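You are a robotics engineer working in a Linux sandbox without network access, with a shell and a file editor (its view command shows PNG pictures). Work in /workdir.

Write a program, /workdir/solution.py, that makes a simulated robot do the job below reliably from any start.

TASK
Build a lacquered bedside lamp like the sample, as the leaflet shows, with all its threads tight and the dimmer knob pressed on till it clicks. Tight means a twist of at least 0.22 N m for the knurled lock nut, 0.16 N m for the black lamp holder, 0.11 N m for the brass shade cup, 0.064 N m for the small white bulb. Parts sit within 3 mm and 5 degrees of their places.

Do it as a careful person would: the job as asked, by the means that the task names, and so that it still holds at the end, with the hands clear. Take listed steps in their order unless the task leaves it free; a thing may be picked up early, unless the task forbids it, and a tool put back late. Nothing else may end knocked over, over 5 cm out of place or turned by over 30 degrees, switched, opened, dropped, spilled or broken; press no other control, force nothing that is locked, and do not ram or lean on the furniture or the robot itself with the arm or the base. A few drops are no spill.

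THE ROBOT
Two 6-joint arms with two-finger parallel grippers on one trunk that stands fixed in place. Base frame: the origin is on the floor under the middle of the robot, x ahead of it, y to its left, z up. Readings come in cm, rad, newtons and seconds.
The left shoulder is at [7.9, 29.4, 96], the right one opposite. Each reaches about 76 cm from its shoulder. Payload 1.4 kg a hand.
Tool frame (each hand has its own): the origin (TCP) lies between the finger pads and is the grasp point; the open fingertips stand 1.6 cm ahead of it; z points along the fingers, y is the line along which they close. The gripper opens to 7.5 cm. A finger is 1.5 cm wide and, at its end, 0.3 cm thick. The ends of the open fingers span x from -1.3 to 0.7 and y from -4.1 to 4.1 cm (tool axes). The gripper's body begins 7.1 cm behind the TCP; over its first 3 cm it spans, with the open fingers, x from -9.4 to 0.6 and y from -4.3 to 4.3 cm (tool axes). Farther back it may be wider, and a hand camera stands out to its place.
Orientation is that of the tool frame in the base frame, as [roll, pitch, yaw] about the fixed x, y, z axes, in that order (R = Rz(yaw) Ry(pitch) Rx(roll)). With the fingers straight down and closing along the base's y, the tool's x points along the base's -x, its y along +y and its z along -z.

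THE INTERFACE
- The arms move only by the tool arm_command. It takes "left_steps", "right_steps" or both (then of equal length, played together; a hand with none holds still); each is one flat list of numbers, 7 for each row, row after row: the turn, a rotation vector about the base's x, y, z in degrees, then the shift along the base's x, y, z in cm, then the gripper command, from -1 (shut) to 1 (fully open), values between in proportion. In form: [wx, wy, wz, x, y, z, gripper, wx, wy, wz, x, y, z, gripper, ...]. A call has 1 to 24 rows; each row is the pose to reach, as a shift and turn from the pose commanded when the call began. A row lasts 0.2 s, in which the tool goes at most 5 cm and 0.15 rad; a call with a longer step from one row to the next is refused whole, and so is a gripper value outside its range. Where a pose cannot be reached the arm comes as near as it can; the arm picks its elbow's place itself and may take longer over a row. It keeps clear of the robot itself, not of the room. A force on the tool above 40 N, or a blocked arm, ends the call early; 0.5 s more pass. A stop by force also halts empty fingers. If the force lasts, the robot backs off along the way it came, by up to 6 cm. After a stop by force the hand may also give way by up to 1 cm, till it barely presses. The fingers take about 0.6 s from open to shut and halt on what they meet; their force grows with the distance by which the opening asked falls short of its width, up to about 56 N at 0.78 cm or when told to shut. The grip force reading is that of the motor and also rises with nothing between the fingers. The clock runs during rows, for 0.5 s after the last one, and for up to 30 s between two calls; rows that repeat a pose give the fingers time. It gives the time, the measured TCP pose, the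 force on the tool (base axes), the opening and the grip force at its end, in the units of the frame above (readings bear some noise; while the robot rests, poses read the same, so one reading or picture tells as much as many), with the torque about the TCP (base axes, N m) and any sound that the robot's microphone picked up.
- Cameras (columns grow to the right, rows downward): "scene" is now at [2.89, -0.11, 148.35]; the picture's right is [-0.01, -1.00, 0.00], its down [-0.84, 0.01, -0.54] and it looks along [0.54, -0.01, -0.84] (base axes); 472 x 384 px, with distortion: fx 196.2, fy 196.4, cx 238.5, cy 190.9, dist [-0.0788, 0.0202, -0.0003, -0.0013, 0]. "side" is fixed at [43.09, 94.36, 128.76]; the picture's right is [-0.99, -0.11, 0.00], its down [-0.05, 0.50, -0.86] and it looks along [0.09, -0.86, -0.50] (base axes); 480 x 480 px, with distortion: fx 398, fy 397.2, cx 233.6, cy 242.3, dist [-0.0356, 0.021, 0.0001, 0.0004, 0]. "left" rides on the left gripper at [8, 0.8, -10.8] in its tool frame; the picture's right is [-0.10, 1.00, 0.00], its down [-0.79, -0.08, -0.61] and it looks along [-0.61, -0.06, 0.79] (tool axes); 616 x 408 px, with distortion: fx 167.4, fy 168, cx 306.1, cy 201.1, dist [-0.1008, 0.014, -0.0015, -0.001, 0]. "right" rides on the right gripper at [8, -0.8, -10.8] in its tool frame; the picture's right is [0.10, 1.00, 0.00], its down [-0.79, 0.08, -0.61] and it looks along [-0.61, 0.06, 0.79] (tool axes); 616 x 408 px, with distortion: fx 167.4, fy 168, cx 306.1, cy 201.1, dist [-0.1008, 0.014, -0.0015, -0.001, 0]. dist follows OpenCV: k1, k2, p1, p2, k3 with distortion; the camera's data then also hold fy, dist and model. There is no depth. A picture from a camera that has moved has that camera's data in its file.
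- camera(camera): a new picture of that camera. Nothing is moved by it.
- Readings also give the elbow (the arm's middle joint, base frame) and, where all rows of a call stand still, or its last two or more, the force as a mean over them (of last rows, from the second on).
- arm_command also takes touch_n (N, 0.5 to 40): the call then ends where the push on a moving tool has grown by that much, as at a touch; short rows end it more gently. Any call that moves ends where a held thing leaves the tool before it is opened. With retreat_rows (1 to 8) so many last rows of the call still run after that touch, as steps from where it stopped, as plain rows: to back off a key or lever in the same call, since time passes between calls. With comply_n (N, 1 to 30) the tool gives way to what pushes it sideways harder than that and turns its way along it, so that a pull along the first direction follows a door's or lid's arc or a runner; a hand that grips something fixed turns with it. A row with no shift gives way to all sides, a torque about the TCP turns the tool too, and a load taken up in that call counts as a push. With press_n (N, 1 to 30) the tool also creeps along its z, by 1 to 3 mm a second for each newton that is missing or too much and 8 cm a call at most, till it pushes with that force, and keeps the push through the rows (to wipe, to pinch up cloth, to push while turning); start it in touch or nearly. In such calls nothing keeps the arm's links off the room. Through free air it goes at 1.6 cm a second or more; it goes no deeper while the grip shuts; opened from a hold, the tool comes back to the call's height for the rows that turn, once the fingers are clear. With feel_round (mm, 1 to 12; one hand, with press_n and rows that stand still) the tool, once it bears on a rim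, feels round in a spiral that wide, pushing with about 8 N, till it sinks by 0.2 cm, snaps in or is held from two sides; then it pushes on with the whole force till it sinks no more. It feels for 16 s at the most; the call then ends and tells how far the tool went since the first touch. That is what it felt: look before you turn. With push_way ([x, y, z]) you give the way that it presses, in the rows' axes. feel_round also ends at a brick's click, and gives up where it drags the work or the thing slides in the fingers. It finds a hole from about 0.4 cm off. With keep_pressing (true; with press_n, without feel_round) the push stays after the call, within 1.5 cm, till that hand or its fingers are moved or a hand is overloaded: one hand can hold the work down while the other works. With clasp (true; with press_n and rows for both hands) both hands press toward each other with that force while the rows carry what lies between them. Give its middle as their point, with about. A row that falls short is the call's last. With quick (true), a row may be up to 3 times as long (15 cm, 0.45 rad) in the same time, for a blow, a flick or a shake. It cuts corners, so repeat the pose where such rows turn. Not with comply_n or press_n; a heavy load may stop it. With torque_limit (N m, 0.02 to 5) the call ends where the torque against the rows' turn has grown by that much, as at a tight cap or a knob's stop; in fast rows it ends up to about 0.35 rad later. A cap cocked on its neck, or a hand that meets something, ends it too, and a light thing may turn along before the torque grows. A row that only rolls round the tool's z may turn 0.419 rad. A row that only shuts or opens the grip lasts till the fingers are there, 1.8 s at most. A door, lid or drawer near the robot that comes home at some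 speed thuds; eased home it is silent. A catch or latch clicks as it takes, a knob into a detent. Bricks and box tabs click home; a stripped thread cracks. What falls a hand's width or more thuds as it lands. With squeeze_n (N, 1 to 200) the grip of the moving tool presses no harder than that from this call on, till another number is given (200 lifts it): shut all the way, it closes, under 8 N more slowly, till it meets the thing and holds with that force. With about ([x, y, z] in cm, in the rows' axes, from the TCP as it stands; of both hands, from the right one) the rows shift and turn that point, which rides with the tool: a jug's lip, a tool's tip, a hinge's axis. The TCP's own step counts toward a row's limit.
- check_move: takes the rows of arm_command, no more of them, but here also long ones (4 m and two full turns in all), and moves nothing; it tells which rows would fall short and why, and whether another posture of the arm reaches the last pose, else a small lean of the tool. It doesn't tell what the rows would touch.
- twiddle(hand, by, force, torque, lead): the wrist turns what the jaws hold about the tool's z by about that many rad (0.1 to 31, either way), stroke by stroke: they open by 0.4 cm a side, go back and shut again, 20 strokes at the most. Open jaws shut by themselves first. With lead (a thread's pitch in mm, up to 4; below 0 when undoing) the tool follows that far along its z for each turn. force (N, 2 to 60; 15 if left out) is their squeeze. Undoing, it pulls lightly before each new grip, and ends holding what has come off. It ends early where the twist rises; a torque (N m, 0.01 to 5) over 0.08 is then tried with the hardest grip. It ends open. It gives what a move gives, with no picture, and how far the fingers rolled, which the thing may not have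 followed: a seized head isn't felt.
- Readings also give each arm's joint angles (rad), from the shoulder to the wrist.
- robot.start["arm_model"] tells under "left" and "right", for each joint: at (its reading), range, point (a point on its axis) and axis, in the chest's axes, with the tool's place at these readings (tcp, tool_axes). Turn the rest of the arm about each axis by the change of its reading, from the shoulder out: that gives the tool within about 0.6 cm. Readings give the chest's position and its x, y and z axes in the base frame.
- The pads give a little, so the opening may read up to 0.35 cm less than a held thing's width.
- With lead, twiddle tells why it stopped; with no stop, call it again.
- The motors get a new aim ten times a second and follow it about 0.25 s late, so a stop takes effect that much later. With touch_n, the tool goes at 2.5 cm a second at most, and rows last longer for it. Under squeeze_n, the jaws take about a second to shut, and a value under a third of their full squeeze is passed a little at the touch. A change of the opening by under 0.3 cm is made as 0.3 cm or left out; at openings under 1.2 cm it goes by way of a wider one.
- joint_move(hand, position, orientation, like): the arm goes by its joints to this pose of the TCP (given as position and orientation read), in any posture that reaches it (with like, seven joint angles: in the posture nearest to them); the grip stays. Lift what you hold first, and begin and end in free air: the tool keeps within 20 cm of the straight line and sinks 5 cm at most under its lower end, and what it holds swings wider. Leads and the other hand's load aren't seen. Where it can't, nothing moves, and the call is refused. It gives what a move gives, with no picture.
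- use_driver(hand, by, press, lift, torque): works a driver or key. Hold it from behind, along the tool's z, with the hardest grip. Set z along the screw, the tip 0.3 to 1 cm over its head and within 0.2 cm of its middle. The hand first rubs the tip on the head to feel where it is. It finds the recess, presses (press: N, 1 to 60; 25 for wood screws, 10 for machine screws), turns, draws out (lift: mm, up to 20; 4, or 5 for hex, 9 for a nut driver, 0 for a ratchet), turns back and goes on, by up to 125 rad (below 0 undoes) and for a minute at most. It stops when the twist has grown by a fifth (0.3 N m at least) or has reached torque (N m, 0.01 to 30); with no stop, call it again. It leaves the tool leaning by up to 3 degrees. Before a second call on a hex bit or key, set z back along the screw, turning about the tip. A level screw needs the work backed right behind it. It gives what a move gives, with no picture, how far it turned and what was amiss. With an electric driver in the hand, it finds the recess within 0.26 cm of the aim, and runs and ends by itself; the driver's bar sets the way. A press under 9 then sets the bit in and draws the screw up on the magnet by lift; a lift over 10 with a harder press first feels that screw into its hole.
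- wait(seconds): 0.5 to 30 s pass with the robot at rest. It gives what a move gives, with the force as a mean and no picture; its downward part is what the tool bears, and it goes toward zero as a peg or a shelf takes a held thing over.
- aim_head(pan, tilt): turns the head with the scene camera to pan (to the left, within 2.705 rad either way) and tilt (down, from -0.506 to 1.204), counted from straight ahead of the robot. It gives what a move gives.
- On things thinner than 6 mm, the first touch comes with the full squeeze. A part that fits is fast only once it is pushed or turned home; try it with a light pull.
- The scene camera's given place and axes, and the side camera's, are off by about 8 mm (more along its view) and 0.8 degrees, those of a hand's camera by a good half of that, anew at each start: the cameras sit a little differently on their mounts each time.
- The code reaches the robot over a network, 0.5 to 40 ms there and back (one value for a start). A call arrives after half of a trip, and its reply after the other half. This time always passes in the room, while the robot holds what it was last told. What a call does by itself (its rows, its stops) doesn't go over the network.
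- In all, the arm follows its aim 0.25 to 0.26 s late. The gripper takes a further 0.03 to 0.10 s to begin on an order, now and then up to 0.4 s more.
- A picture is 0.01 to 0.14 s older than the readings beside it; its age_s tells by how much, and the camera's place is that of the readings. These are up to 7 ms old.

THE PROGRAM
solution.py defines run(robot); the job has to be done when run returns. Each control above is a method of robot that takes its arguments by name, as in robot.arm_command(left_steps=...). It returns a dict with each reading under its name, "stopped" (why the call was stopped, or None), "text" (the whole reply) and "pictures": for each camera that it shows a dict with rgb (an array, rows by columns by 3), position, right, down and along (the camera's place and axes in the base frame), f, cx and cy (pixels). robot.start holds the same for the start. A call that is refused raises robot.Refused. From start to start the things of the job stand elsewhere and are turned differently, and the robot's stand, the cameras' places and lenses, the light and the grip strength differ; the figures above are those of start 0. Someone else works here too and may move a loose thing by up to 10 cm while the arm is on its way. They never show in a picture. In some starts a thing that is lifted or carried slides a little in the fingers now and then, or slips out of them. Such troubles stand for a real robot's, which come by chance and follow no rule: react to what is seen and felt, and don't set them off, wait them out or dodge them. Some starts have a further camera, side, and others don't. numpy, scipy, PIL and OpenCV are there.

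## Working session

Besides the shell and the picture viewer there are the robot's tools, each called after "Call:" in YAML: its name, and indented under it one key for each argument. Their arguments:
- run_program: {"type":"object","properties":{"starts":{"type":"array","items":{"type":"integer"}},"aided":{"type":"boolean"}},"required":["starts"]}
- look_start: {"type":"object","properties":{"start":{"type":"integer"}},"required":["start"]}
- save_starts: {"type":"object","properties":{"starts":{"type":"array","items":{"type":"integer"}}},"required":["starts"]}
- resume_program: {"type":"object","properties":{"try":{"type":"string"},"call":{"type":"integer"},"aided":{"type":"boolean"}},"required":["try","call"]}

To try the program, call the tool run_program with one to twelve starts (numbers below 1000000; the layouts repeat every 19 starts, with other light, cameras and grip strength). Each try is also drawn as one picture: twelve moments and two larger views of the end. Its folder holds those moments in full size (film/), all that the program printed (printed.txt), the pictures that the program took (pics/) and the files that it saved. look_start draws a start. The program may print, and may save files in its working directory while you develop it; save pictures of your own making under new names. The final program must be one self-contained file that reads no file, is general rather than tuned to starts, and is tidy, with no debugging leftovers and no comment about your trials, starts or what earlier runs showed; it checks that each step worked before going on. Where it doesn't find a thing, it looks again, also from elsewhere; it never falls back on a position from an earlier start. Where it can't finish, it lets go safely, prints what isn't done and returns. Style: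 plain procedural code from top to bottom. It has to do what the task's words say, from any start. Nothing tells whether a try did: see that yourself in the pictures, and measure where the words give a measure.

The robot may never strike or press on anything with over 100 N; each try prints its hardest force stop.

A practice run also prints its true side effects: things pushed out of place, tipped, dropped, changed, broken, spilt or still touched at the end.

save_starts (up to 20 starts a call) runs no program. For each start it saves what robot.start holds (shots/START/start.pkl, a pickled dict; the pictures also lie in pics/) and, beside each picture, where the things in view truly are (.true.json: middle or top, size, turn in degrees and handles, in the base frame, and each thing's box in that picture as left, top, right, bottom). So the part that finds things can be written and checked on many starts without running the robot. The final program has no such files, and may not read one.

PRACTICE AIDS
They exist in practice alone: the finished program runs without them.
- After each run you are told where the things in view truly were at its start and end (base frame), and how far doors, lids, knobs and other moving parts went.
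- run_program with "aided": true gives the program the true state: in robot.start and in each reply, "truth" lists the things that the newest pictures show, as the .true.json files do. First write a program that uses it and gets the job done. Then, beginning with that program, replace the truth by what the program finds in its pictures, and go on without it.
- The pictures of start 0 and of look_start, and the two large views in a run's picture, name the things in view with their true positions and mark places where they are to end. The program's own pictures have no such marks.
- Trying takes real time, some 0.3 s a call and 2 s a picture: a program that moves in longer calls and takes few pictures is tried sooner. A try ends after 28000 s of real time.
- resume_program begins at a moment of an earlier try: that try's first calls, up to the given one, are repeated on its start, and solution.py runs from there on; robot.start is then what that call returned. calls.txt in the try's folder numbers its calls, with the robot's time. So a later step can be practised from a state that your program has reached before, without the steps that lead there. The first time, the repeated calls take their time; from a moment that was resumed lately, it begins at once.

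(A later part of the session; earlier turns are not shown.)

```bash
cd /workdir; cat src/30_vision.py
```

```text
# ---------------------------------------------------------------- pictures

GRID = np.stack(np.meshgrid(np.arange(15, 85, 0.25), np.arange(-65, 70, 0.25), [TABLE], indexing="ij"), -1)[:, :, 0]
HUES = {"red": (335, 378), "yellow": (18, 70), "green": (95, 185), "blue": (195, 270)}


def camera_frame(data):
    return frame(data["position"], Rotation.from_matrix(np.array([data["right"], data["down"], data["along"]]).T).as_matrix())


def place_camera(picture):
    """Sets the picture's camera frame and tool frames from the present belief."""
    name = picture["camera"]
    picture["tools"] = {hand: true_tool(hand, picture[hand]) for hand in HANDS}
    carrier, motion = picture["tools"].get(name, (np.eye(4), 0))
    picture["pose"] = carrier @ nudged(picture["mount"], name + " mount")
    picture["motion"] = motion + twists(name + " mount", picture["pose"][:3, 3], carrier[:3, :3])


def project(picture, points):
    """Pixel places of points; far outside the picture for those beside or behind the camera."""
    local = (points - picture["pose"][:3, 3]) @ picture["pose"][:3, :3]
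    ahead = local[..., 2] > 0.25 * np.linalg.norm(local, axis=-1)
    x, y = (np.where(ahead, local[..., k] / np.maximum(local[..., 2], 1e-6), 4.0) for k in (0, 1))
    k1, k2, p1, p2, k3 = picture["dist"]
    r2 = x * x + y * y
    gain = 1 + r2 * (k1 + r2 * (k2 + r2 * k3))
    return np.stack([picture["f"] * (x * gain + 2 * p1 * x * y + p2 * (r2 + 2 * x * x)) + picture["cx"],
                     picture["fy"] * (y * gain + 2 * p2 * x * y + p1 * (r2 + 2 * y * y)) + picture["cy"]], -1)


def sample(image, pixels):
    pixels = np.atleast_3d(pixels.T).T.astype(np.float32) if pixels.ndim == 2 else pixels.astype(np.float32)
    return cv2.remap(image, pixels[..., 0], pixels[..., 1], cv2.INTER_LINEAR)


def free_view(picture):
    """Mask of the pixels that the robot itself does not cover."""
    mask = np.zeros(picture["rgb"].shape[:2], np.uint8)
    mask[3:-3, 3:-3] = 1
    for hand in HANDS:
        state, own = picture[hand], hand == picture["camera"]
        tool = picture["tools"][hand][0]
        pieces = [apply(tool, piece) for piece in fingers(state["width"]) + ([BODY[0] - 1.5 * UP, BODY[1]] if own else BODY)]
        if not own:
            pieces += links(chain(hand, state["motor"])[2])
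        for k, piece in enumerate(pieces):
            pixels = project(picture, piece)
            pixels = pixels[np.abs(pixels).max(1) < 1500]
            if len(pixels):
                hull = cv2.convexHull(pixels.round().astype(np.int32))
                cv2.fillConvexPoly(mask, hull, 0)
                cv2.polylines(mask, [hull], True, 0, 2 + own if k < 4 and STATE["calibrated"] else 17)
    return mask


def links(points):
    """The upper arm, the forearm and the wrist as convex pieces."""
    joint = 3.6 * np.array([[x, y, z] for x in (-1, 1) for y in (-1, 1) for z in (-1, 1)])
    return [np.vstack([points[k] + joint, points[k + 1] + joint]) for k in range(1, 5)]


def develop(data, camera):
    """Makes a picture ready for use, with its colours as shares of the table's colour."""
    picture = dict(data, camera=camera, mount=camera_frame(data), **{hand: posture(hand) for hand in HANDS})
    if camera in HANDS:
        picture["mount"] = np.linalg.inv(chain(camera, ARM[camera]["motor"])[0]) @ picture["mount"]
    place_camera(picture)
    picture["free"] = free_view(picture)
    colours = picture["rgb"].astype(np.float32)
    pixels = project(picture, GRID[70:200:4, 90:450:4].reshape(-1, 3))
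    bare = (sample(picture["free"], pixels)[0] > 0) & ~covered(pixels, [line for _, line in known_outlines(picture)], 3.0)
    seen = sample(colours, pixels)[0][bare]
    if len(seen) > 100:
        ARM.get(camera, STATE)["white"] = np.median(seen[seen.min(1) >= np.percentile(seen.min(1), 30)], axis=0) + 1
    picture["colours"] = colours / ARM.get(camera, STATE)["white"]
    return picture


def colour_masks(colours):
    """Which of the colours, given as shares of the table's, are those of the parts and of the bare table."""
    hue, strength, light = cv2.split(cv2.cvtColor(colours, cv2.COLOR_RGB2HSV))
    coloured = (strength > 0.3) & (strength * light > 0.07)
    masks = {name: coloured & ((hue - low) % 360 < high - low) for name, (low, high) in HUES.items()}
    masks["black"] = (light < 0.45) & (strength * light < 0.12)
    masks["table"] = (light > 0.6) & (strength < 0.16)
    return masks


def seen_from_above(picture, points, lines):
    """The pixel places of points, and which of them the picture shows steeply enough, past the robot and those outlines."""
    free = picture["free"].copy()
    for _, pixels, _ in lines:
        cv2.fillConvexPoly(free, pixels.round().astype(np.int32), 0)
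    pixels, sight = project(picture, points), picture["pose"][:3, 3] - points
    return pixels, (sample(free, pixels) > 0) & (sight[..., 2] > 0.42 * np.linalg.norm(sight, axis=-1))


def top_view(pictures, height):
    """The table as seen from above at that height over it: the pictures' median, past the robot and the known things."""
    grid, layers = GRID + height * UP, []
    for picture in pictures:
        pixels, valid = seen_from_above(picture, grid, [line for _, line in known_outlines(picture)])
        colours = sample(picture["colours"], pixels)
        bare = cv2.erode((colour_masks(colours)["table"] & valid).astype(np.float32), np.ones((5, 5)))[..., None]
        colours *= (cv2.blur(bare, (41, 41))[..., None] + 0.001) / (cv2.blur(colours * bare, (41, 41)) + 0.001)
        layers.append(np.where(valid[..., None], colours, np.inf))
    layers = np.sort(layers, axis=0)
    count = np.isfinite(layers).sum(0, keepdims=True)
    median = sum(np.take_along_axis(layers, np.maximum(count - k, 0) // 2, 0)[0] for k in (0, 1)) / 2
    return np.where(count[0] > 0, median, 1).astype(np.float32), count[0, ..., 0] > 0


def find_spots(pictures, height=0.9):
    """Patches of one colour that stand free on the table: their colour, middle and radius."""
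    colours, valid = top_view(pictures, height)
    masks = colour_masks(colours)
    masks["white"] = masks["table"] & (cv2.GaussianBlur(colours.min(2), (0, 0), 1.0) > 1.06)
    masks["any"] = ~masks["table"]
    spots = []
    for colour in ("red", "yellow", "green", "blue", "black", "white", "any"):
        mask = cv2.morphologyEx(masks[colour].astype(np.uint8), cv2.MORPH_CLOSE, np.ones((3, 3)))
        for contour in cv2.findContours(mask, cv2.RETR_LIST, cv2.CHAIN_APPROX_SIMPLE)[0]:
            hull = cv2.convexHull(contour)
            moments = cv2.moments(hull)
            radius = 0.25 * np.sqrt(moments["m00"] / np.pi)
            if not 0.6 < radius < 9 or cv2.arcLength(hull, True) * 0.25 > 9.5 * radius or cv2.contourArea(contour, True) > 0:
                continue
            middle = np.array([moments["m10"], moments["m01"]]) / moments["m00"]
            rays = hull[:, 0] - middle
            ring = middle + rays * (1 + 4 / np.linalg.norm(rays, axis=1, keepdims=True))
            if sample(masks["table"].astype(np.uint8), ring).mean() > 0.5:
                spots.append(dict(colour=colour, radius=radius, whole=sample(valid.astype(np.uint8), ring).mean() > 0.85,
                                  point=GRID[0, 0] + [0.25 * middle[1], 0.25 * middle[0], height]))
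    return spots


# ---------------------------------------------------------------- fitting the belief to the pictures

def improve(prior, jacobian, residual):
    """One Gauss-Newton step of the belief, from a prior given as mean and inverse covariance."""
    mean, information = prior
    BELIEF["cov"] = np.linalg.inv(information + jacobian.T @ jacobian)
    BELIEF["mean"] = BELIEF["mean"] + BELIEF["cov"] @ (information @ (mean - BELIEF["mean"]) - jacobian.T @ residual)


def align(pictures):
    """Brings the hand cameras' pictures into rough agreement with the first picture by their patches of colour."""
    prior = BELIEF["mean"].copy(), np.linalg.inv(BELIEF["cov"])
    spots = [[spot for spot in find_spots([picture]) if spot["whole"] and spot["colour"] not in ("white", "any")]
             for picture in pictures]
    sights = [np.array([np.linalg.solve(picture["pose"], np.r_[spot["point"], 1])[:3] for spot in found]).reshape(-1, 3)
              for picture, found in zip(pictures, spots)]
    for scale in (4, 3, 2, 1.5, 1, 0.7, 0.5, 0.5):
        seen = []
        for picture, sight in zip(pictures, sights):
            place_camera(picture)
            rays = sight @ picture["pose"][:3, :3].T
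            rays /= rays[:, 2:]
            points = picture["pose"][:3, 3] + rays * (TABLE + 0.9 - picture["pose"][2, 3])
            shifts = picture["motion"][:3] - np.cross(points[:, None], picture["motion"][3:].T).transpose(0, 2, 1)
            seen.append((points[:, :2], (shifts - rays[..., None] * shifts[:, 2:])[:, :2]))
        rows, residuals = [], []
        for found, (points, shifts) in zip(spots[1:], seen[1:]):
            for spot, point, shift in zip(found, points, shifts):
                alike = np.array([each["colour"] == spot["colour"] and 0.6 < spot["radius"] / each["radius"] < 1.7
                                  for each in spots[0]])
                gaps = np.linalg.norm(point - seen[0][0], axis=1) + 100 * ~alike
                k = gaps.argmin()
                weight = 2 / (1 + (gaps[k] / scale) ** 2)
                rows.append(weight * (shift - seen[0][1][k]))
                residuals.append(weight * (point - seen[0][0][k]))
        improve(prior, np.vstack(rows), np.concatenate(residuals))
    for picture in pictures:
        place_camera(picture)


def outline(picture, cloud):
    """Points along the outline of a convex piece, with their pixel places and outward normals; None if out of view."""
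    pixels = project(picture, cloud)
    if np.abs(pixels).max() > 1500:
        return None
    corners = cv2.convexHull(pixels.astype(np.float32), returnPoints=False)[:, 0]
    corners = np.r_[corners, corners[0]]
    sides = np.diff(pixels[corners], axis=0)
    along = np.r_[0, np.cumsum(np.linalg.norm(sides, axis=1))]
    stops = (np.arange(36) + 0.5) / 36 * along[-1]
    side = np.searchsorted(along, stops) - 1
    share = ((stops - along[side]) / np.diff(along)[side])[:, None]
    points = cloud[corners[side]] * (1 - share) + cloud[corners[side + 1]] * share
    normals = sides[side][:, ::-1] * [1, -1] / np.diff(along)[side, None]
    return points, project(picture, points), normals


def find_edges(picture, pixels, normals, span):
    """How far along each normal the nearest strong edge lies, and its contrast."""
    steps = np.arange(-span - 1.5, span + 1.51, 0.25)
    places = (pixels[:, None] + normals[:, None] * steps[:, None]).astype(np.float32)
    colours = cv2.remap(picture["colours"], places[..., 0], places[..., 1], cv2.INTER_CUBIC)
    contrast, outside, steps = np.linalg.norm(colours[:, 6:] - colours[:, :-6], axis=2), colours[:, 6:], steps[3:-3]
    greyness = np.clip(1.6 - 2.5 * np.ptp(outside, axis=2) / (outside.max(2) + 0.05), 0.15, 1)
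    best = (contrast * greyness * np.exp(-0.5 * (steps / span) ** 2))[:, 3:-3].argmax(1) + 3
    row = np.arange(len(pixels))
    for _ in range(3):
        best = np.clip(best - 1 + contrast[row[:, None], best[:, None] + [-1, 0, 1]].argmax(1), 2, len(steps) - 3)
    before, peak, after = (contrast[row, best + k] for k in (-2, 0, 2))
    return steps[best] + np.clip(0.25 * (before - after) / np.minimum(before - 2 * peak + after, -1e-6), -0.5, 0.5), peak


def covered(pixels, lines, margin):
    """Which pixel places lie inside any of the outlines, or within the margin of one."""
    inside = np.zeros(len(pixels), bool)
    for _, places, normals in lines:
        inside |= (pixels @ normals.T - (places * normals).sum(1)).max(1) < margin
    return inside


def measure(picture, line, usable, span):
    """Compares an outline with the picture: the gaps in pixels, their contrast, and how a twist of the thing moves them."""
    points, pixels, normals = (part[usable] for part in line)
    gaps, contrast = find_edges(picture, pixels, normals, span)
    slopes = ((project(picture, points[:, None] + 0.01 * np.eye(3)) - pixels[:, None]) * normals[:, None]).sum(2) / 0.01
    return -gaps, contrast, np.c_[slopes, np.cross(points, slopes)]


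def outlines(picture, kind, pose):
    return [outline(picture, apply(pose, cloud)) for cloud in clouds(kind)]


def compare(picture, kind, lines, others, span):
    """Measures what can be seen of a thing's outline past the robot and the other things."""
    results = []
    for line in lines if kind in ("holder", "bulb") else lines[:1]:
        if line is not None:
            usable = sample(picture["free"], line[1])[0] > 0
            usable &= ~covered(line[1], others, 2.0) & ~covered(line[1], [o for o in lines if o and o is not line], 1.0)
            if usable.sum() > 5:
                results.append(measure(picture, line, usable, span))
    return [np.concatenate(part) for part in zip(*results)]


def trust(gaps, contrast, span):
    return np.clip(contrast / 0.2 - 0.2, 0, 1) / (1 + (gaps / (0.3 * span)) ** 2)


def adjust(pictures, spans=(3, 2, 1.5), prior=None):
    """Fits the belief to the outlines of the things in the pictures."""
    prior = prior or (BELIEF["mean"].copy(), np.linalg.inv(BELIEF["cov"]))
    things = placed_things()
    for span in spans:
        rows, residuals = [np.zeros((0, len(prior[0])))], [np.zeros(0)]
        for picture in pictures:
            place_camera(picture)
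            poses = [room_pose(thing, picture["tools"]) for thing in things]
            lines = [outlines(picture, thing["kind"], pose) for thing, (pose, _) in zip(things, poses)]
            picture["match"] = {}
            for thing, (_, motion), own in zip(things, poses, lines):
                others = [line for group in lines if group is not own for line in group if line]
                result = compare(picture, thing["kind"], own, others, span)
                if not result or (thing["kind"], thing["on"]) == ("bulb", "table"):
                    continue
                gaps, contrast, slopes = result
                weights = trust(gaps, contrast, span)
                picture["match"][thing["name"]] = weights.mean(), len(gaps)
                picture.setdefault("gaps", {})[thing["name"]] = gaps, contrast  #D
                if weights.mean() > 0.3 * (span < 2.5):
                    block = np.c_[slopes @ (motion - picture["motion"]), gaps]
                    block -= 0.6 * weights @ block / (weights.sum() + 1)
                    block *= np.sqrt(weights)[:, None] / (0.3 if thing["kind"] == "base" else 0.7)
                    rows.append(block[:, :-1])
                    residuals.append(block[:, -1])
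        improve(prior, np.vstack(rows), np.concatenate(residuals))
    for picture in pictures:
        place_camera(picture)


def colour_share(pictures, colour, points):
    """The share of these points that show the colour, wherever the pictures show them. Glare counts half."""
< truncated lines 281-297 >
...things."""
    return [(KINDS[thing["kind"]][0], line) for thing in placed_things() if thing is not leave_out
            for line in outlines(picture, thing["kind"], room_pose(thing, picture["tools"])[0]) if line]


def hiding(picture, kind, pose):
    """The known outlines within which that of a thing in this frame cannot be made out."""
    cloud, eye = apply(pose, clouds(kind)[0]), picture["pose"][:3, 3]
    distance, lowest = np.linalg.norm(cloud.mean(0) - eye), cloud[:, 2].min()
    return [line for colour, line in picture["known"] if colour == KINDS[kind][0]
            or line[0][:, 2].max() > lowest + 0.5 and np.linalg.norm(line[0] - eye, axis=1).min() < distance]


def fit_outline(pictures, kind, pose, freedom, spans=(5, 3, 2, 1.5)):
    """Shifts and turns a frame, as the columns of freedom allow, till a thing of that kind fits the pictures.

    Gives how well it fits then, and the frame."""
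    others = [hiding(picture, kind, pose) for picture in pictures]
    for span in spans:
        results = [compare(picture, kind, outlines(picture, kind, pose), lines, span) for picture, lines in zip(pictures, others)]
        if not any(results):
            return 0.0, pose
        gaps, contrast, slopes = (np.concatenate(part) for part in zip(*filter(None, results)))
        weights = trust(gaps, contrast, span)
        if weights.mean() < 0.12:
            return 0.0, pose
        slopes = np.c_[slopes[:, :3], slopes[:, 3:] - np.cross(pose[:3, 3], slopes[:, :3])] @ freedom
        step = -freedom @ np.linalg.solve(slopes.T @ (slopes * weights[:, None]) + np.eye(6), slopes.T @ (weights * gaps))
        pose = frame(pose[:3, 3] + step[:3], turn(step[3:]) @ pose[:3, :3])
    return weights.sum() / (len(weights) + 15) * min(1, 0.2 + 1.5 * shows_colour(pictures, kind, pose)), pose


def best_of(fits):
    return max(fits, key=lambda fit: fit[0], default=(0.0, None))


def try_kind(pictures, kind, point):
    """Fits an upright thing on the table near a point. The sample differs from the bare base by its shade."""
    score, pose = fit_outline(pictures, kind, frame([*point[:2], TABLE]), np.diag([1.0, 1, 0, 0, 0, 0]))
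    if kind in ("base", "sample") and score > 0 and not STATE["calibrated"]:
        shaded = colour_share(pictures, "yellow", apply(pose, np.linspace(21 * UP, 27 * UP, 10))) > 0.35
        score *= shaded == (kind == "sample")
    return score, pose


def follow_up(pictures, thing, sigma):
    """Looks round about a thing's believed place, in case it has moved by about sigma. Gives its new frame, or None."""
    kind, carrier, pose = thing["kind"], carrier_of(thing)[0], room_pose(thing)[0]
    freedom = np.kron(np.eye(2), carrier[:3, :3]) * sigma
    for picture in pictures:
        picture["known"] = known_outlines(picture, thing)
    doubtful = thing.get("fallen") and thing["on"] in HANDS and len(pictures) > 1 and kind not in EITHER_WAY_UP
    near = fit_outline(pictures, kind, pose, 0.2 * freedom, (3, 2, 1.5))
    far = best_of(fit_outline(pictures, kind, start, freedom, (span, span, 5, 3, 2, 1.5))
                  for start in [pose] + [upside_down(kind, pose)] * bool(doubtful) for span in (6, 12))
    log("    follow", thing["name"], near[0], far[0], (np.linalg.inv(pose) @ far[1])[:3, 2:].T.ravel(), level=2)  #D
    if far[0] > max(near[0] + (0.16 if thing["on"] == "base" else 0.08), 0.25):
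        log("  MOVED", thing["name"], near[0], far[0], far[1][:3, 3] - pose[:3, 3], far[1][:3, 2], level=0)  #D
        return np.linalg.inv(carrier) @ far[1]
    return None


def colour_votes(pictures, colour, layer):
    """For each point of a level layer, the share of the pictures that show a colour there which no known thing accounts for."""
    votes, count = np.zeros(layer.shape[:2], np.float32), 0.7
    for picture in pictures:
        pixels, valid = seen_from_above(picture, layer, [
            line for own_colour, line in picture["known"] if own_colour == colour or line[0][:, 2].max() > layer[0, 0, 2]])
        masks = colour_masks(sample(picture["colours"], pixels))
        glossy_black = ~np.any([masks[name] for name in ("table", *HUES)], axis=0)
        votes += valid & (glossy_black if colour == "black" else masks[colour])
        count = count + valid
    return votes / count


def coloured_places(pictures, kind):
    """The points over the table, the likeliest first, round which a kind's colour shows that was not there at first."""
    grid, size, scores = GRID[::2, ::2] + np.array([0.6, 1.5, 3.0, 4.0])[:, None, None, None] * UP, radius_of(kind), []
    for layer in grid:
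        now, before = (colour_votes(each, KINDS[kind][0], layer) for each in (pictures, STATE["first pictures"]))
        new = np.maximum(now - cv2.dilate(before, np.ones((3, 3))), 0) ** 2
        scores.append(cv2.GaussianBlur(new, (0, 0), size) - 0.6 * cv2.GaussianBlur(new, (0, 0), 4 * size))
    scores, places = np.array(scores), []
    while scores.max() > 0.04 and len(places) < 4:
        places.append(grid[np.unravel_index(scores.argmax(), scores.shape)])
        scores[np.linalg.norm((grid - places[-1])[..., :2], axis=-1) < 1.5 * size + 1] = 0
    return places


def resting_pose(kind, point, tilt, heading, floor=TABLE):
    """The frame of a thing that lies on a floor with its middle over a point and its axis tilted toward a heading."""
    pose = frame(rotation=Rotation.from_euler("ZY", [heading, tilt], degrees=True).as_matrix())
    points = apply(pose, np.vstack(clouds(kind)))
    pose[:3, 3] = np.r_[point[:2] - 0.5 * height_of(kind) * pose[:2, 2], floor - points[:, 2].min()]
    return pose


def find_fallen(pictures, thing):
    """Looks for a thing in any way that it may have come to rest: upright, upside down, on its side, or on or against another."""
    kind, fits = thing["kind"], []
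    for picture in pictures:
        picture["known"] = known_outlines(picture)
    flat, free = np.array([1, 1, 0, 0, 0, 0]), np.array([1, 1, 0.5, 0.15, 0.15, 0.15])
    for point in coloured_places(pictures, kind):
        views = [picture for picture in pictures if sample(picture["free"], project(picture, point + CIRCLE[::8])).all()]
        views = sorted(views, key=lambda picture: np.linalg.norm(picture["pose"][:3, 3] - point))[:8]
        floor = max(TABLE, point[2] - height_of(kind) / 2)
        starts = [(resting_pose(kind, point, tilt, 0), flat, 0.03 * (tilt > 0)) for tilt in (0, 180)]
        starts += [(resting_pose(kind, point, tilt, 0, floor), free, 0.08 + 0.03 * (tilt > 0)) for tilt in (0, 180)]
        starts += [(resting_pose(kind, point, tilt, heading), free, 0.1) for tilt in (35, 90, 140) for heading in range(0, 360, 45)]
        for pose, freedom, doubt in starts:
            score, pose = fit_outline(views, kind, pose, np.diag(freedom), (7, 5, 4, 3, 2, 1.5))
            if points_of(thing, pose)[:, 2].min() > TABLE - 0.35:
                fits.append((score - doubt, pose, 0.3 * freedom))
    STATE["fits"] = fits  #D
    score, *found = best_of(fits)
    log("  fallen", thing["name"], score, found[0] is not None and (found[0][:3, 3], found[0][:3, 2]), level=0)  #D
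    if score > 0.3:
        put(thing, *found)
        thing["fallen"] = True


def table_top(colours, valid):
    """Mask of the table in a view from above."""
    bare = cv2.erode((colour_masks(colours)["table"] & valid).astype(np.uint8), np.ones((7, 7)))
    largest = max(cv2.findContours(bare, cv2.RETR_EXTERNAL, cv2.CHAIN_APPROX_SIMPLE)[0], key=cv2.contourArea)
    return cv2.fillConvexPoly(np.zeros_like(bare), cv2.convexHull(largest), 1)


def find_bulb(pictures, near=None):
    """The frame of the lying bulb, or None. It is bluer than the table and its shadow, and its cap is darker than its glass."""
    colours, valid = top_view(pictures, 1.3)
    light = colours.mean(2).clip(0.5, 1.3)
    blue = ((colours[..., 2] - colours[..., :2].mean(2)) / light).clip(-0.02, 0.07)
    odd = (np.ptp(colours, axis=2) > 0.2).astype(np.float32) + 0.3 * ~valid
    region = table_top(colours, valid) if near is None else np.linalg.norm(GRID[..., :2] - near[:2], axis=2) < 5.5
    offsets, best = np.moveaxis(np.mgrid[-20:21, -20:21] * 0.25, 0, -1), (0.0, None)
    for heading in np.radians(np.arange(0, 360, 4)):
        along, across = offsets @ [np.cos(heading), np.sin(heading)], offsets @ [-np.sin(heading), np.cos(heading)]
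        size = np.hypot(along / 2.0, across / 1.25)
        glass, cap = np.clip(5 - 5 * size, 0, 1), np.clip(2.8 - 4 * np.maximum(abs(along - 2.85), abs(across)), 0, 1)
        ring = ((size > 1.15) & (size < 1.9) | (np.hypot(along - 2.85, across) < 1.8)) & (np.hypot(along - 2.7, across) > 1.1) & (size > 1.15)
        glass, cap, ring = (part / part.sum() for part in (glass, cap, ring))
        score = sum(np.tanh(cv2.filter2D(image, -1, kernel) / scale) for image, kernel, scale in (
            (blue, glass - ring, 0.06), (blue, cap - ring, 0.08), (light, glass - ring, 0.4), (light, glass - cap, 0.5)))
        score = region * (score - 2 * cv2.filter2D(odd, -1, glass + ring))
        cell = np.unravel_index(score.argmax(), score.shape)
        if score[cell] > best[0]:
            weights = np.exp(30 * (score - score[cell]))
            best = score[cell], lying_bulb((GRID * weights[..., None]).sum((0, 1)) / weights.sum(), heading)
    STATE["bulb score"] = best[0]  #D
    return best[1] if best[0] > 0.9 else None


def find_pin(pictures):
    """The frame of the knob's pin on the lamp's base, or None. It is less red than the base beside it, and not as bright as glare."""
    headings = np.arange(80, 280, 0.5)
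    points = np.array([[on_lamp(height, 4.7 * level_way(heading)) for heading in headings] for height in (2.7, 2.85, 3.0)])
    scores = np.zeros(len(headings) - 40)
    for picture in pictures:
        pixels = project(picture, points)
        colours, free = sample(picture["colours"], pixels).mean(0), sample(picture["free"], pixels).all(0)
        red, green, _ = ((colours[:-40] + colours[40:]) / 2 - colours[20:-20]).T
        scores += np.clip(np.minimum(red - green, red + 0.1), -0.03, 0.15) * (free[:-40] & free[40:])
    weights = np.maximum(scores - 0.7 * scores.max(), 0) * (np.abs(np.arange(len(scores)) - scores.argmax()) < 16)
    STATE["pin scores"] = scores  #D
    log("  pin", scores.max(), len(pictures), headings[20:-20] @ weights / (weights.sum() + 1e-9))  #D
    return frame(4.7 * level_way(headings[20:-20] @ weights / weights.sum()) + 2.5 * UP) if scores.max() > 0.17 else None


def search(pictures, wanted):
    """Looks in the pictures for the wanted upright things, and places those that it finds."""
    kinds, fits, sites = sorted({thing["kind"] for thing in wanted}), [], []
    spots = [spot for spot in find_spots(pictures)
             if all(np.linalg.norm(spot["point"][:2] - each[:2]) > 1 for each in STATE["clutter"])]
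    for picture in pictures:
        picture["known"] = known_outlines(picture)
    for kind in kinds:
        for spot in find_spots(pictures, 3.9) if kind == "shade" else spots:
            views = [p for p in pictures if p["pose"][2, 3] - TABLE > 0.35 * np.linalg.norm(p["pose"][:3, 3] - spot["point"])]
            glaring = spot["colour"] == "white" and kind in ("disc", "spacer", "nut", "cup")
            if (spot["colour"] in (KINDS[kind][0], "any") or glaring) and 0.5 < spot["radius"] / radius_of(kind) < 2:
                fits.append((*try_kind(views, kind, spot["point"]), kind))
    for score, pose, kind in sorted(fits, key=lambda fit: -fit[0]):
        gaps = [np.linalg.norm(site["place"] - pose[:3, 3]) for site in sites]
        near = [(gap, site) for gap, site in zip(gaps, sites) if gap < site["radius"] + 0.7 * radius_of(kind)]
        if not near:
            sites.append({"place": pose[:3, 3], "radius": radius_of(kind), kind: (score, pose)})
        elif near[0][0] < 1.5:
            near[0][1].setdefault(kind, (score, pose))
    STATE["sites"] = sites if len(wanted) > 10 else STATE.get("sites")  #D
    scores = np.array([[site.get(thing["kind"], [0])[0] for site in sites] for thing in wanted]).reshape(len(wanted), -1)
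    for row, column in zip(*linear_sum_assignment(scores, maximize=True)):
        if scores[row, column] > 0.25:
            put(wanted[row], sites[column][wanted[row]["kind"]][1], [0.5, 0.5, 0, 0, 0, 0])


def missing_things():
    return [thing for thing in THINGS if thing["anchor"] is None and thing["kind"] != "bulb"]


def fit_of(pictures, thing):
    """How well a thing's outline fitted the pictures when the belief was last adjusted to them."""
    matches = np.array([picture["match"].get(thing["name"], (0, 0)) for picture in pictures])
    return matches[:, 0] @ matches[:, 1] / (matches[:, 1].sum() + 5)


def first_sight(pictures):
    """Finds all things, and with them the errors of the arms and cameras."""
    THINGS[:] = [dict(name=f"{kind} {k}", kind=kind, level=level, anchor=None, on="table", tried=[])
                 for k, (kind, level) in enumerate(PARTS + [("base", 0), ("sample", 0)])]
    start = dict(BELIEF)
    align(pictures)
    for _ in range(2):
        for thing in THINGS:
            lose(thing)
        for _ in range(2):
            if missing_things():
                search(pictures, missing_things())
        size = len(start["mean"])
        mean, cov = BELIEF["mean"].copy(), BELIEF["cov"].copy()
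        mean[:size], cov[:size, :size] = start["mean"], start["cov"]
        adjust(pictures, (4, 3, 2, 1.5), (mean, np.linalg.inv(cov)))
    place_bulb(pictures)
    known = obstacles()
    STATE["clutter"] = [[*spot["point"][:2], spot["radius"], TABLE + 2.3, TABLE] for spot in find_spots(pictures)
                        if spot["colour"] != "white" and room_around(spot["point"], known) > 1.5]
    for picture in pictures:
        picture["known"] = known_outlines(picture)
    STATE.update({"calibrated": True, "first pictures": pictures})


def place_bulb(pictures):
    bulb = first("bulb")
    if bulb["on"] == "table":
        lose(bulb)
        pose = find_bulb(pictures)
        if pose is not None:
            put(bulb, pose, [0] * 6)


def second_sight(pictures):
    """Finds out which things on the table are no longer where they were, and where they are now."""
    before = [(thing, pose_of(thing)) for thing in placed_things() if thing["on"] == "table" and thing["kind"] != "bulb"]
    for thing, _ in before:
        loosen(thing["name"], [0.1, 0.1, 0, 0, 0, 0])
    adjust(pictures)
    for thing, _ in before:
        if fit_of(pictures, thing) < 0.3:
            log("  gone", thing["name"], fit_of(pictures, thing), level=0)  #D
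            lose(thing)
    for thing in missing_things()[::-1]:
        if thing["level"]:
            find_fallen(pictures, thing)
        if thing["anchor"] is None:
            search(pictures, [thing])
    for thing, pose in before:
        if thing["anchor"] is None:
            put(thing, pose, [0.3, 0.3, 0, 0, 0, 0])
    adjust(pictures)
    place_bulb(pictures)
```

```bash
cd /workdir; cat src/40_moves.py
```

```text
# ---------------------------------------------------------------- moving the arms

class Trouble(Exception):
    """A step has not gone as it should."""


def send(hand, commands, **options):
    """Plays a list of motor commands."""
    arm = ARM[hand]
    rows, last = [], arm["command"]
    for q in commands:
        before, after = chain(hand, last)[0], chain(hand, q)[0]
        count = int(max(np.linalg.norm(after[:3, 3] - before[:3, 3]) / 4.6,
                        np.linalg.norm(turn_of(after[:3, :3] @ before[:3, :3].T)) / 0.14)) + 1
        rows += list(np.linspace(last, q, count + 1)[1:])
        last = q
    for batch in np.array_split(rows, (len(rows) + 23) // 24):
        origin, steps = chain(hand, arm["command"])[0], []
        for q in batch:
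            pose = chain(hand, q)[0]
            steps += [*np.degrees(turn_of(pose[:3, :3] @ origin[:3, :3].T)), *(pose[:3, 3] - origin[:3, 3]), arm["grip"]]
        try:
            reply = STATE["robot"].arm_command(**{hand + "_steps": [float(number) for number in steps]}, **options)
        except STATE["robot"].Refused as refusal:
            raise Trouble(f"a move was refused: {refusal}") from refusal
        read(reply)
        arm["command"] = batch[-1]
        if reply["stopped"] or "out of reach" in reply["text"]:
            for each in HANDS if reply["stopped"] else [hand]:
                hold_still(each)
            raise Trouble(reply["stopped"] or f"the {hand} arm fell short of its place")


def hold_still(hand):
    """After a call that ended early: sees to it that the commanded pose is the one that the arm is in."""
    arm, reply = ARM[hand], STATE["reply"]
    arm["command"], arm["adrift"] = arm["motor"], True
    with contextlib.suppress(STATE["robot"].Refused):
        read(STATE["robot"].joint_move(hand=hand, position=list(reply[hand + "_position"]),
                                       orientation=list(reply[hand + "_orientation"]), like=list(reply[hand + "_joint angles"])))
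        arm["adrift"] = False


def lead(hand, step):
    """By how much the commands have to lead the joints for them to move that way against their friction."""
    forward, backward = ARM[hand]["friction"]
    return np.where(step > 0, forward, -backward)


def follow(hand, path, rest=1, **options):
    """Sets the jaws as they are wanted, then takes the arm along a list of motor angles."""
    arm = ARM[hand]
    last, commands = arm["motor"], [arm["command"]]
    for q in path:
        moving = np.abs(q - last) > 0.0008
        commands.append(np.where(moving, q + lead(hand, q - last), commands[-1]))
        last = np.where(moving, q, last)
    send(hand, commands + commands[-1:] * rest, **options)


def eased(count):
    return (1 - np.cos(np.arange(1, count + 1) * np.pi / count)) / 2


def row_count(before, after, pace):
    distance, angle = np.linalg.norm(after[:3, 3] - before[:3, 3]), np.linalg.norm(turn_of(after[:3, :3] @ before[:3, :3].T))
    return int(max(distance / 2.8, angle / 0.08) / pace) + 3


def sweep(hand, a, b):
    """A smooth path from one posture to another."""
    count = max(row_count(chain(hand, a)[0], chain(hand, b)[0], 1.0), int(np.abs(b - a).max() / 0.08) + 3)
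    return a + eased(count)[:, None] * (b - a)


def trace(hand, poses, **options):
    """Takes the tool through a list of frames."""
    path = [ARM[hand]["motor"]]
    for pose in poses:
        path.append(reach(hand, pose, path[-1], 0.025))
        if path[-1] is None:
            raise Trouble(f"the {hand} arm cannot reach along its way")
    follow(hand, path[1:], **options)


def glide(hand, goal, pace=0.5):
    """Takes the tool to a frame along a straight line."""
    start = tool_now(hand)
    shift, twist = goal[:3, 3] - start[:3, 3], turn_of(goal[:3, :3] @ start[:3, :3].T)
    trace(hand, [frame(start[:3, 3] + share * shift, turn(share * twist) @ start[:3, :3])
                 for share in eased(row_count(start, goal, pace))])


def back_off(hand):
    glide(hand, tool_now(hand) @ frame([0, 0, -6]))


def relax(hand):
    """Commands the posture that the arm is in, so that friction holds it and it does not creep."""
    send(hand, [ARM[hand]["motor"]])


def settle(hand, point, goal, across, upright, tries=14):
    """Brings a point that rides with the tool near enough to the goal, with as few joints as will do.

    Joints jump when they break loose, so for a small step a joint backs off and comes again. Friction holds the others."""
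    arm, scale = ARM[hand], 1 / np.array([across, across, upright])
    for _ in range(tries):
        place = apply(tool_now(hand), point)
        error = (goal - place) * scale
        log("    settle", goal - place, (arm["command"] - arm["motor"]) * 1000, level=2)  #D
        if max(np.hypot(*error[:2]), abs(error[2])) < 1:
            return True
        _, axes, points = chain(hand, arm["motor"])
        levers = np.cross(axes, place - points) * scale
        for joints in ([3], [4], [3, 4], [1], [1, 3], [1, 4], [1, 3, 4]):
            step = np.zeros(6)
            step[joints] = np.linalg.lstsq(levers[joints].T, error, rcond=None)[0]
            if np.linalg.norm(error - step @ levers) < 0.7:
                break
        moving, small = step != 0, (step != 0) & (np.abs(step) < 0.5 * FRICTION)
        way, target = np.where(small, 1, np.sign(step)), arm["motor"] + step
        command = target + moving * lead(hand, way)
        back = np.where(small, target + 1.9 * lead(hand, -way), arm["motor"])
        send(hand, [back, back] * int(small.any()) + [(back + 3 * command) / 4, command, command])
        lag = np.clip(way * (command - arm["motor"]), 0.5 * FRICTION, 1.8 * FRICTION)
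        for k in joints:
            arm["friction"][int(way[k] < 0), k] += 0.3 * (lag[k] - arm["friction"][int(way[k] < 0), k])
    return False


def sink(hand, depth):
    """Lowers the tool by the shoulder alone, which bears only lightly on whatever is in the way."""
    arm = ARM[hand]
    tool, axes, points = chain(hand, arm["motor"])
    step = -depth / np.cross(axes[1], tool[:3, 3] - points[1])[2] * np.eye(6)[1]
    command = arm["motor"] + lead(hand, step) * np.eye(6)[1]
    send(hand, [command + share * step for share in (0, 0.4, 0.8, 1, 1)])


def wiggle(hand):
    """Circles the wrist's commands, so that a thing that bears lightly on a rim slides about on it."""
    arm = ARM[hand]
    middle = arm["command"] + [0, 0, 0, 0.012, 0, 0]
    circle = [middle + min(1, 0.4 + angle / 8) * np.array([0, 0, 0, 0.04 * np.sin(angle), 0.03 * np.cos(angle), 0])
              for angle in np.arange(0, 13, np.pi / 3)]
    send(hand, circle + [arm["command"]])


def grip_for(width):
    return float(np.clip(width / 3.75 - 1, -1, 1))


def set_jaws(hand, width, **options):
    """Opens or shuts the fingers to a width."""
    arm = ARM[hand]
    if np.abs(arm["command"] - arm["motor"]).max() > 0.005:
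        relax(hand)
    arm["grip"] = grip_for(width)
    send(hand, [arm["command"]] * 2, **options)


# ---------------------------------------------------------------- keeping clear

def spread(corners, count):
    """Points along all lines between the corners."""
    a, b = np.triu_indices(len(corners), 1)
    return np.vstack([corners, *np.linspace(corners[a], corners[b], count + 2)[1:-1]])


def hand_points(hand, width):
    """Points all over a hand and what it holds, in the tool frame."""
    pieces = [spread(piece, 4) for piece in fingers(width)] + [spread(piece, 2) for piece in BODY]
    for thing in placed_things():
        if thing["on"] == hand:
            pieces += [apply(pose_of(thing), cloud[::4]) for cloud in clouds(thing["kind"])]
    return np.vstack(pieces)


def arm_cylinders(hand, q):
    """Upright cylinders that hold an arm in this posture."""
    tool, _, joints = chain(hand, q + value(hand + " offset"), stand_of(hand))
    places = np.vstack([apply(tool, [[0, 0, 0], [-2, 0, -4], [-4.5, 0, -8], [8.9, 0, -12]]), joints[4:], np.linspace(joints[1], joints[3], 8),
                        np.linspace(joints[2], joints[3], 5)])
    radii = np.r_[4, 5, 5.5, 2.5, np.full(len(places) - 4, 5.0)]
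    return np.c_[places[:, :2], radii, places[:, 2] + radii, places[:, 2] - radii]


def other(hand):
    return HANDS[hand == "left"]


def gap_to(hand, q, points, cylinders, floor):
    """How far an arm in this posture keeps from the cylinders and a floor."""
    tool, _, joints = chain(hand, q + value(hand + " offset"), stand_of(hand))
    spine = np.vstack([np.linspace(joints[k], joints[k + 1], count) for k, count in ((2, 8), (3, 3), (4, 3))])
    places = np.vstack([apply(tool, points), spine])
    thickness = np.r_[np.zeros(len(points)), np.full(len(spine), 4.5)]
    beside = np.hypot(places[:, :1] - cylinders[:, 0], places[:, 1:2] - cylinders[:, 1]) - cylinders[:, 2]
    beyond = np.maximum(places[:, 2:] - cylinders[:, 3], cylinders[:, 4] - places[:, 2:])
    gaps = np.minimum(np.maximum(beside, beyond).min(1, initial=99), places[:, 2] - floor)
    return (gaps - thickness).min()


def body_gap(hand, tool, points):
    """How far a hand in this frame keeps from its shoulder and the robot's trunk."""
    places = apply(tool, points)
    offsets = places - apply(ARM[hand]["chest"], ARM[hand]["point"][0])
    from_shoulder = np.maximum(np.hypot(*offsets.T[:2]) - 15, offsets[:, 2] - 5)
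    return min(from_shoulder.min(), (places[:, ::2] - [17.5, 88]).max(1).min())


def clearance(hand, q, points, cylinders, floor=TABLE):
    return min(gap_to(hand, q, points, cylinders, floor), body_gap(hand, chain(hand, q)[0], points))


def find_way(hand, goal, room):
    """Postures from the present one to the goal with a clear way between them, or None."""
    arm, cylinders = ARM[hand], np.vstack([obstacles(), arm_cylinders(other(hand), ARM[other(hand)]["motor"])])
    start, points = arm["motor"], hand_points(hand, max(arm["width"], 3.75 * (arm["grip"] + 1)))
    ends = [(chain(hand, q)[0][:3, 3], clearance(hand, q, points, cylinders) - 0.3) for q in (start, goal)]

    def is_open(a, b):
        for q in np.linspace(a, b, int(np.abs(b - a).max() / 0.035) + 3)[1:-1]:
            place = chain(hand, q)[0][:3, 3]
            if clearance(hand, q, points, cylinders) < min(room, *(gap + 0.2 * np.linalg.norm(place - end) for end, gap in ends)):
                return False
        return True

    if is_open(start, goal):
        return [start, goal]
    chance, (low, high) = STATE["chance"], arm["range"].T
    scatter = chance.uniform(0.1, 0.7, (600, 1)) * chance.normal(size=(600, 6)) * [0.5, 1, 1, 0.7, 0.3, 0.1]
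    vias = np.clip(start + chance.uniform(size=(600, 1)) * (goal - start) + scatter, low + [0.1, 0.1, 0.5, 0.1, 0.5, 0.1], high - 0.1)
    for via in sorted(vias, key=lambda q: np.linalg.norm(q - start) + np.linalg.norm(q - goal)):
        x, _, z = chain(hand, via)[0][:3, 3]
        if x > 20 and z < 125 and clearance(hand, via, points, cylinders) > room and is_open(via, goal) and is_open(start, via):
            log("    via", chain(hand, via)[0][:3, 3], level=2)  #D
            return [start, via, goal]
    return None


def arms_gap(hand, goal):
    return gap_to(hand, goal, hand_points(hand, 7.5), arm_cylinders(other(hand), ARM[other(hand)]["motor"]), 0)


def travel(hand, goal, room=3.0):
    """Takes an arm to a posture along a clear way; for the working arm the other one makes room."""
    if goal is None:
        raise Trouble(f"the {hand} arm cannot reach its place")
    way = find_way(hand, goal, room) if arms_gap(hand, goal) > 1 else None
    if way is None and hand == STATE["busy"]:
        park(other(hand))
    if way is None and arms_gap(hand, goal) > 1:
        way = find_way(hand, goal, room) or find_way(hand, goal, 1.0)
    if way is None:
        raise Trouble(f"the {hand} arm finds no clear way")
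    follow(hand, [q for a, b in zip(way, way[1:]) for q in sweep(hand, a, b)])
    if ARM[hand].get("adrift"):
        hold_still(hand)


def shoulder_bearing(hand, point):
    """The heading from an arm's shoulder to a point, in degrees."""
    return heading_of(point - apply(ARM[hand]["chest"], ARM[hand]["point"][0]))


def hand_heading(hand):
    return wrapped(heading_of(tool_now(hand)[:3, 1]) - 90)


def side_of(hand):
    return 1 if hand == "left" else -1


def within_reach(hand, goal):
    return np.linalg.norm(apply(goal, [-4, 0, -13]) - apply(ARM[hand]["chest"], ARM[hand]["point"][1])) < 63


def posture_for(hand, goal):
    """Motor angles for a tool frame with the elbow up, or None."""
    return reach(hand, goal, np.array([-np.radians(shoulder_bearing(hand, goal[:3, 3])), 0.9, 1.3, 0.5, 1.57, 0]))


def side_pose(hand, x, y, z, tilt, heading):
    """A tool frame as given for the left hand, mirrored for the right one."""
    return hand_pose([x, y * side_of(hand), z], tilt, heading * side_of(hand))


def parking_posture(hand):
    return posture_for(hand, side_pose(hand, 22, 42, 99, 10, -15))


def is_parked(hand):
    return np.abs(parking_posture(hand) - ARM[hand]["motor"]).max() < 0.15


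def park(hand):
    if not is_parked(hand):
        travel(hand, parking_posture(hand))
```

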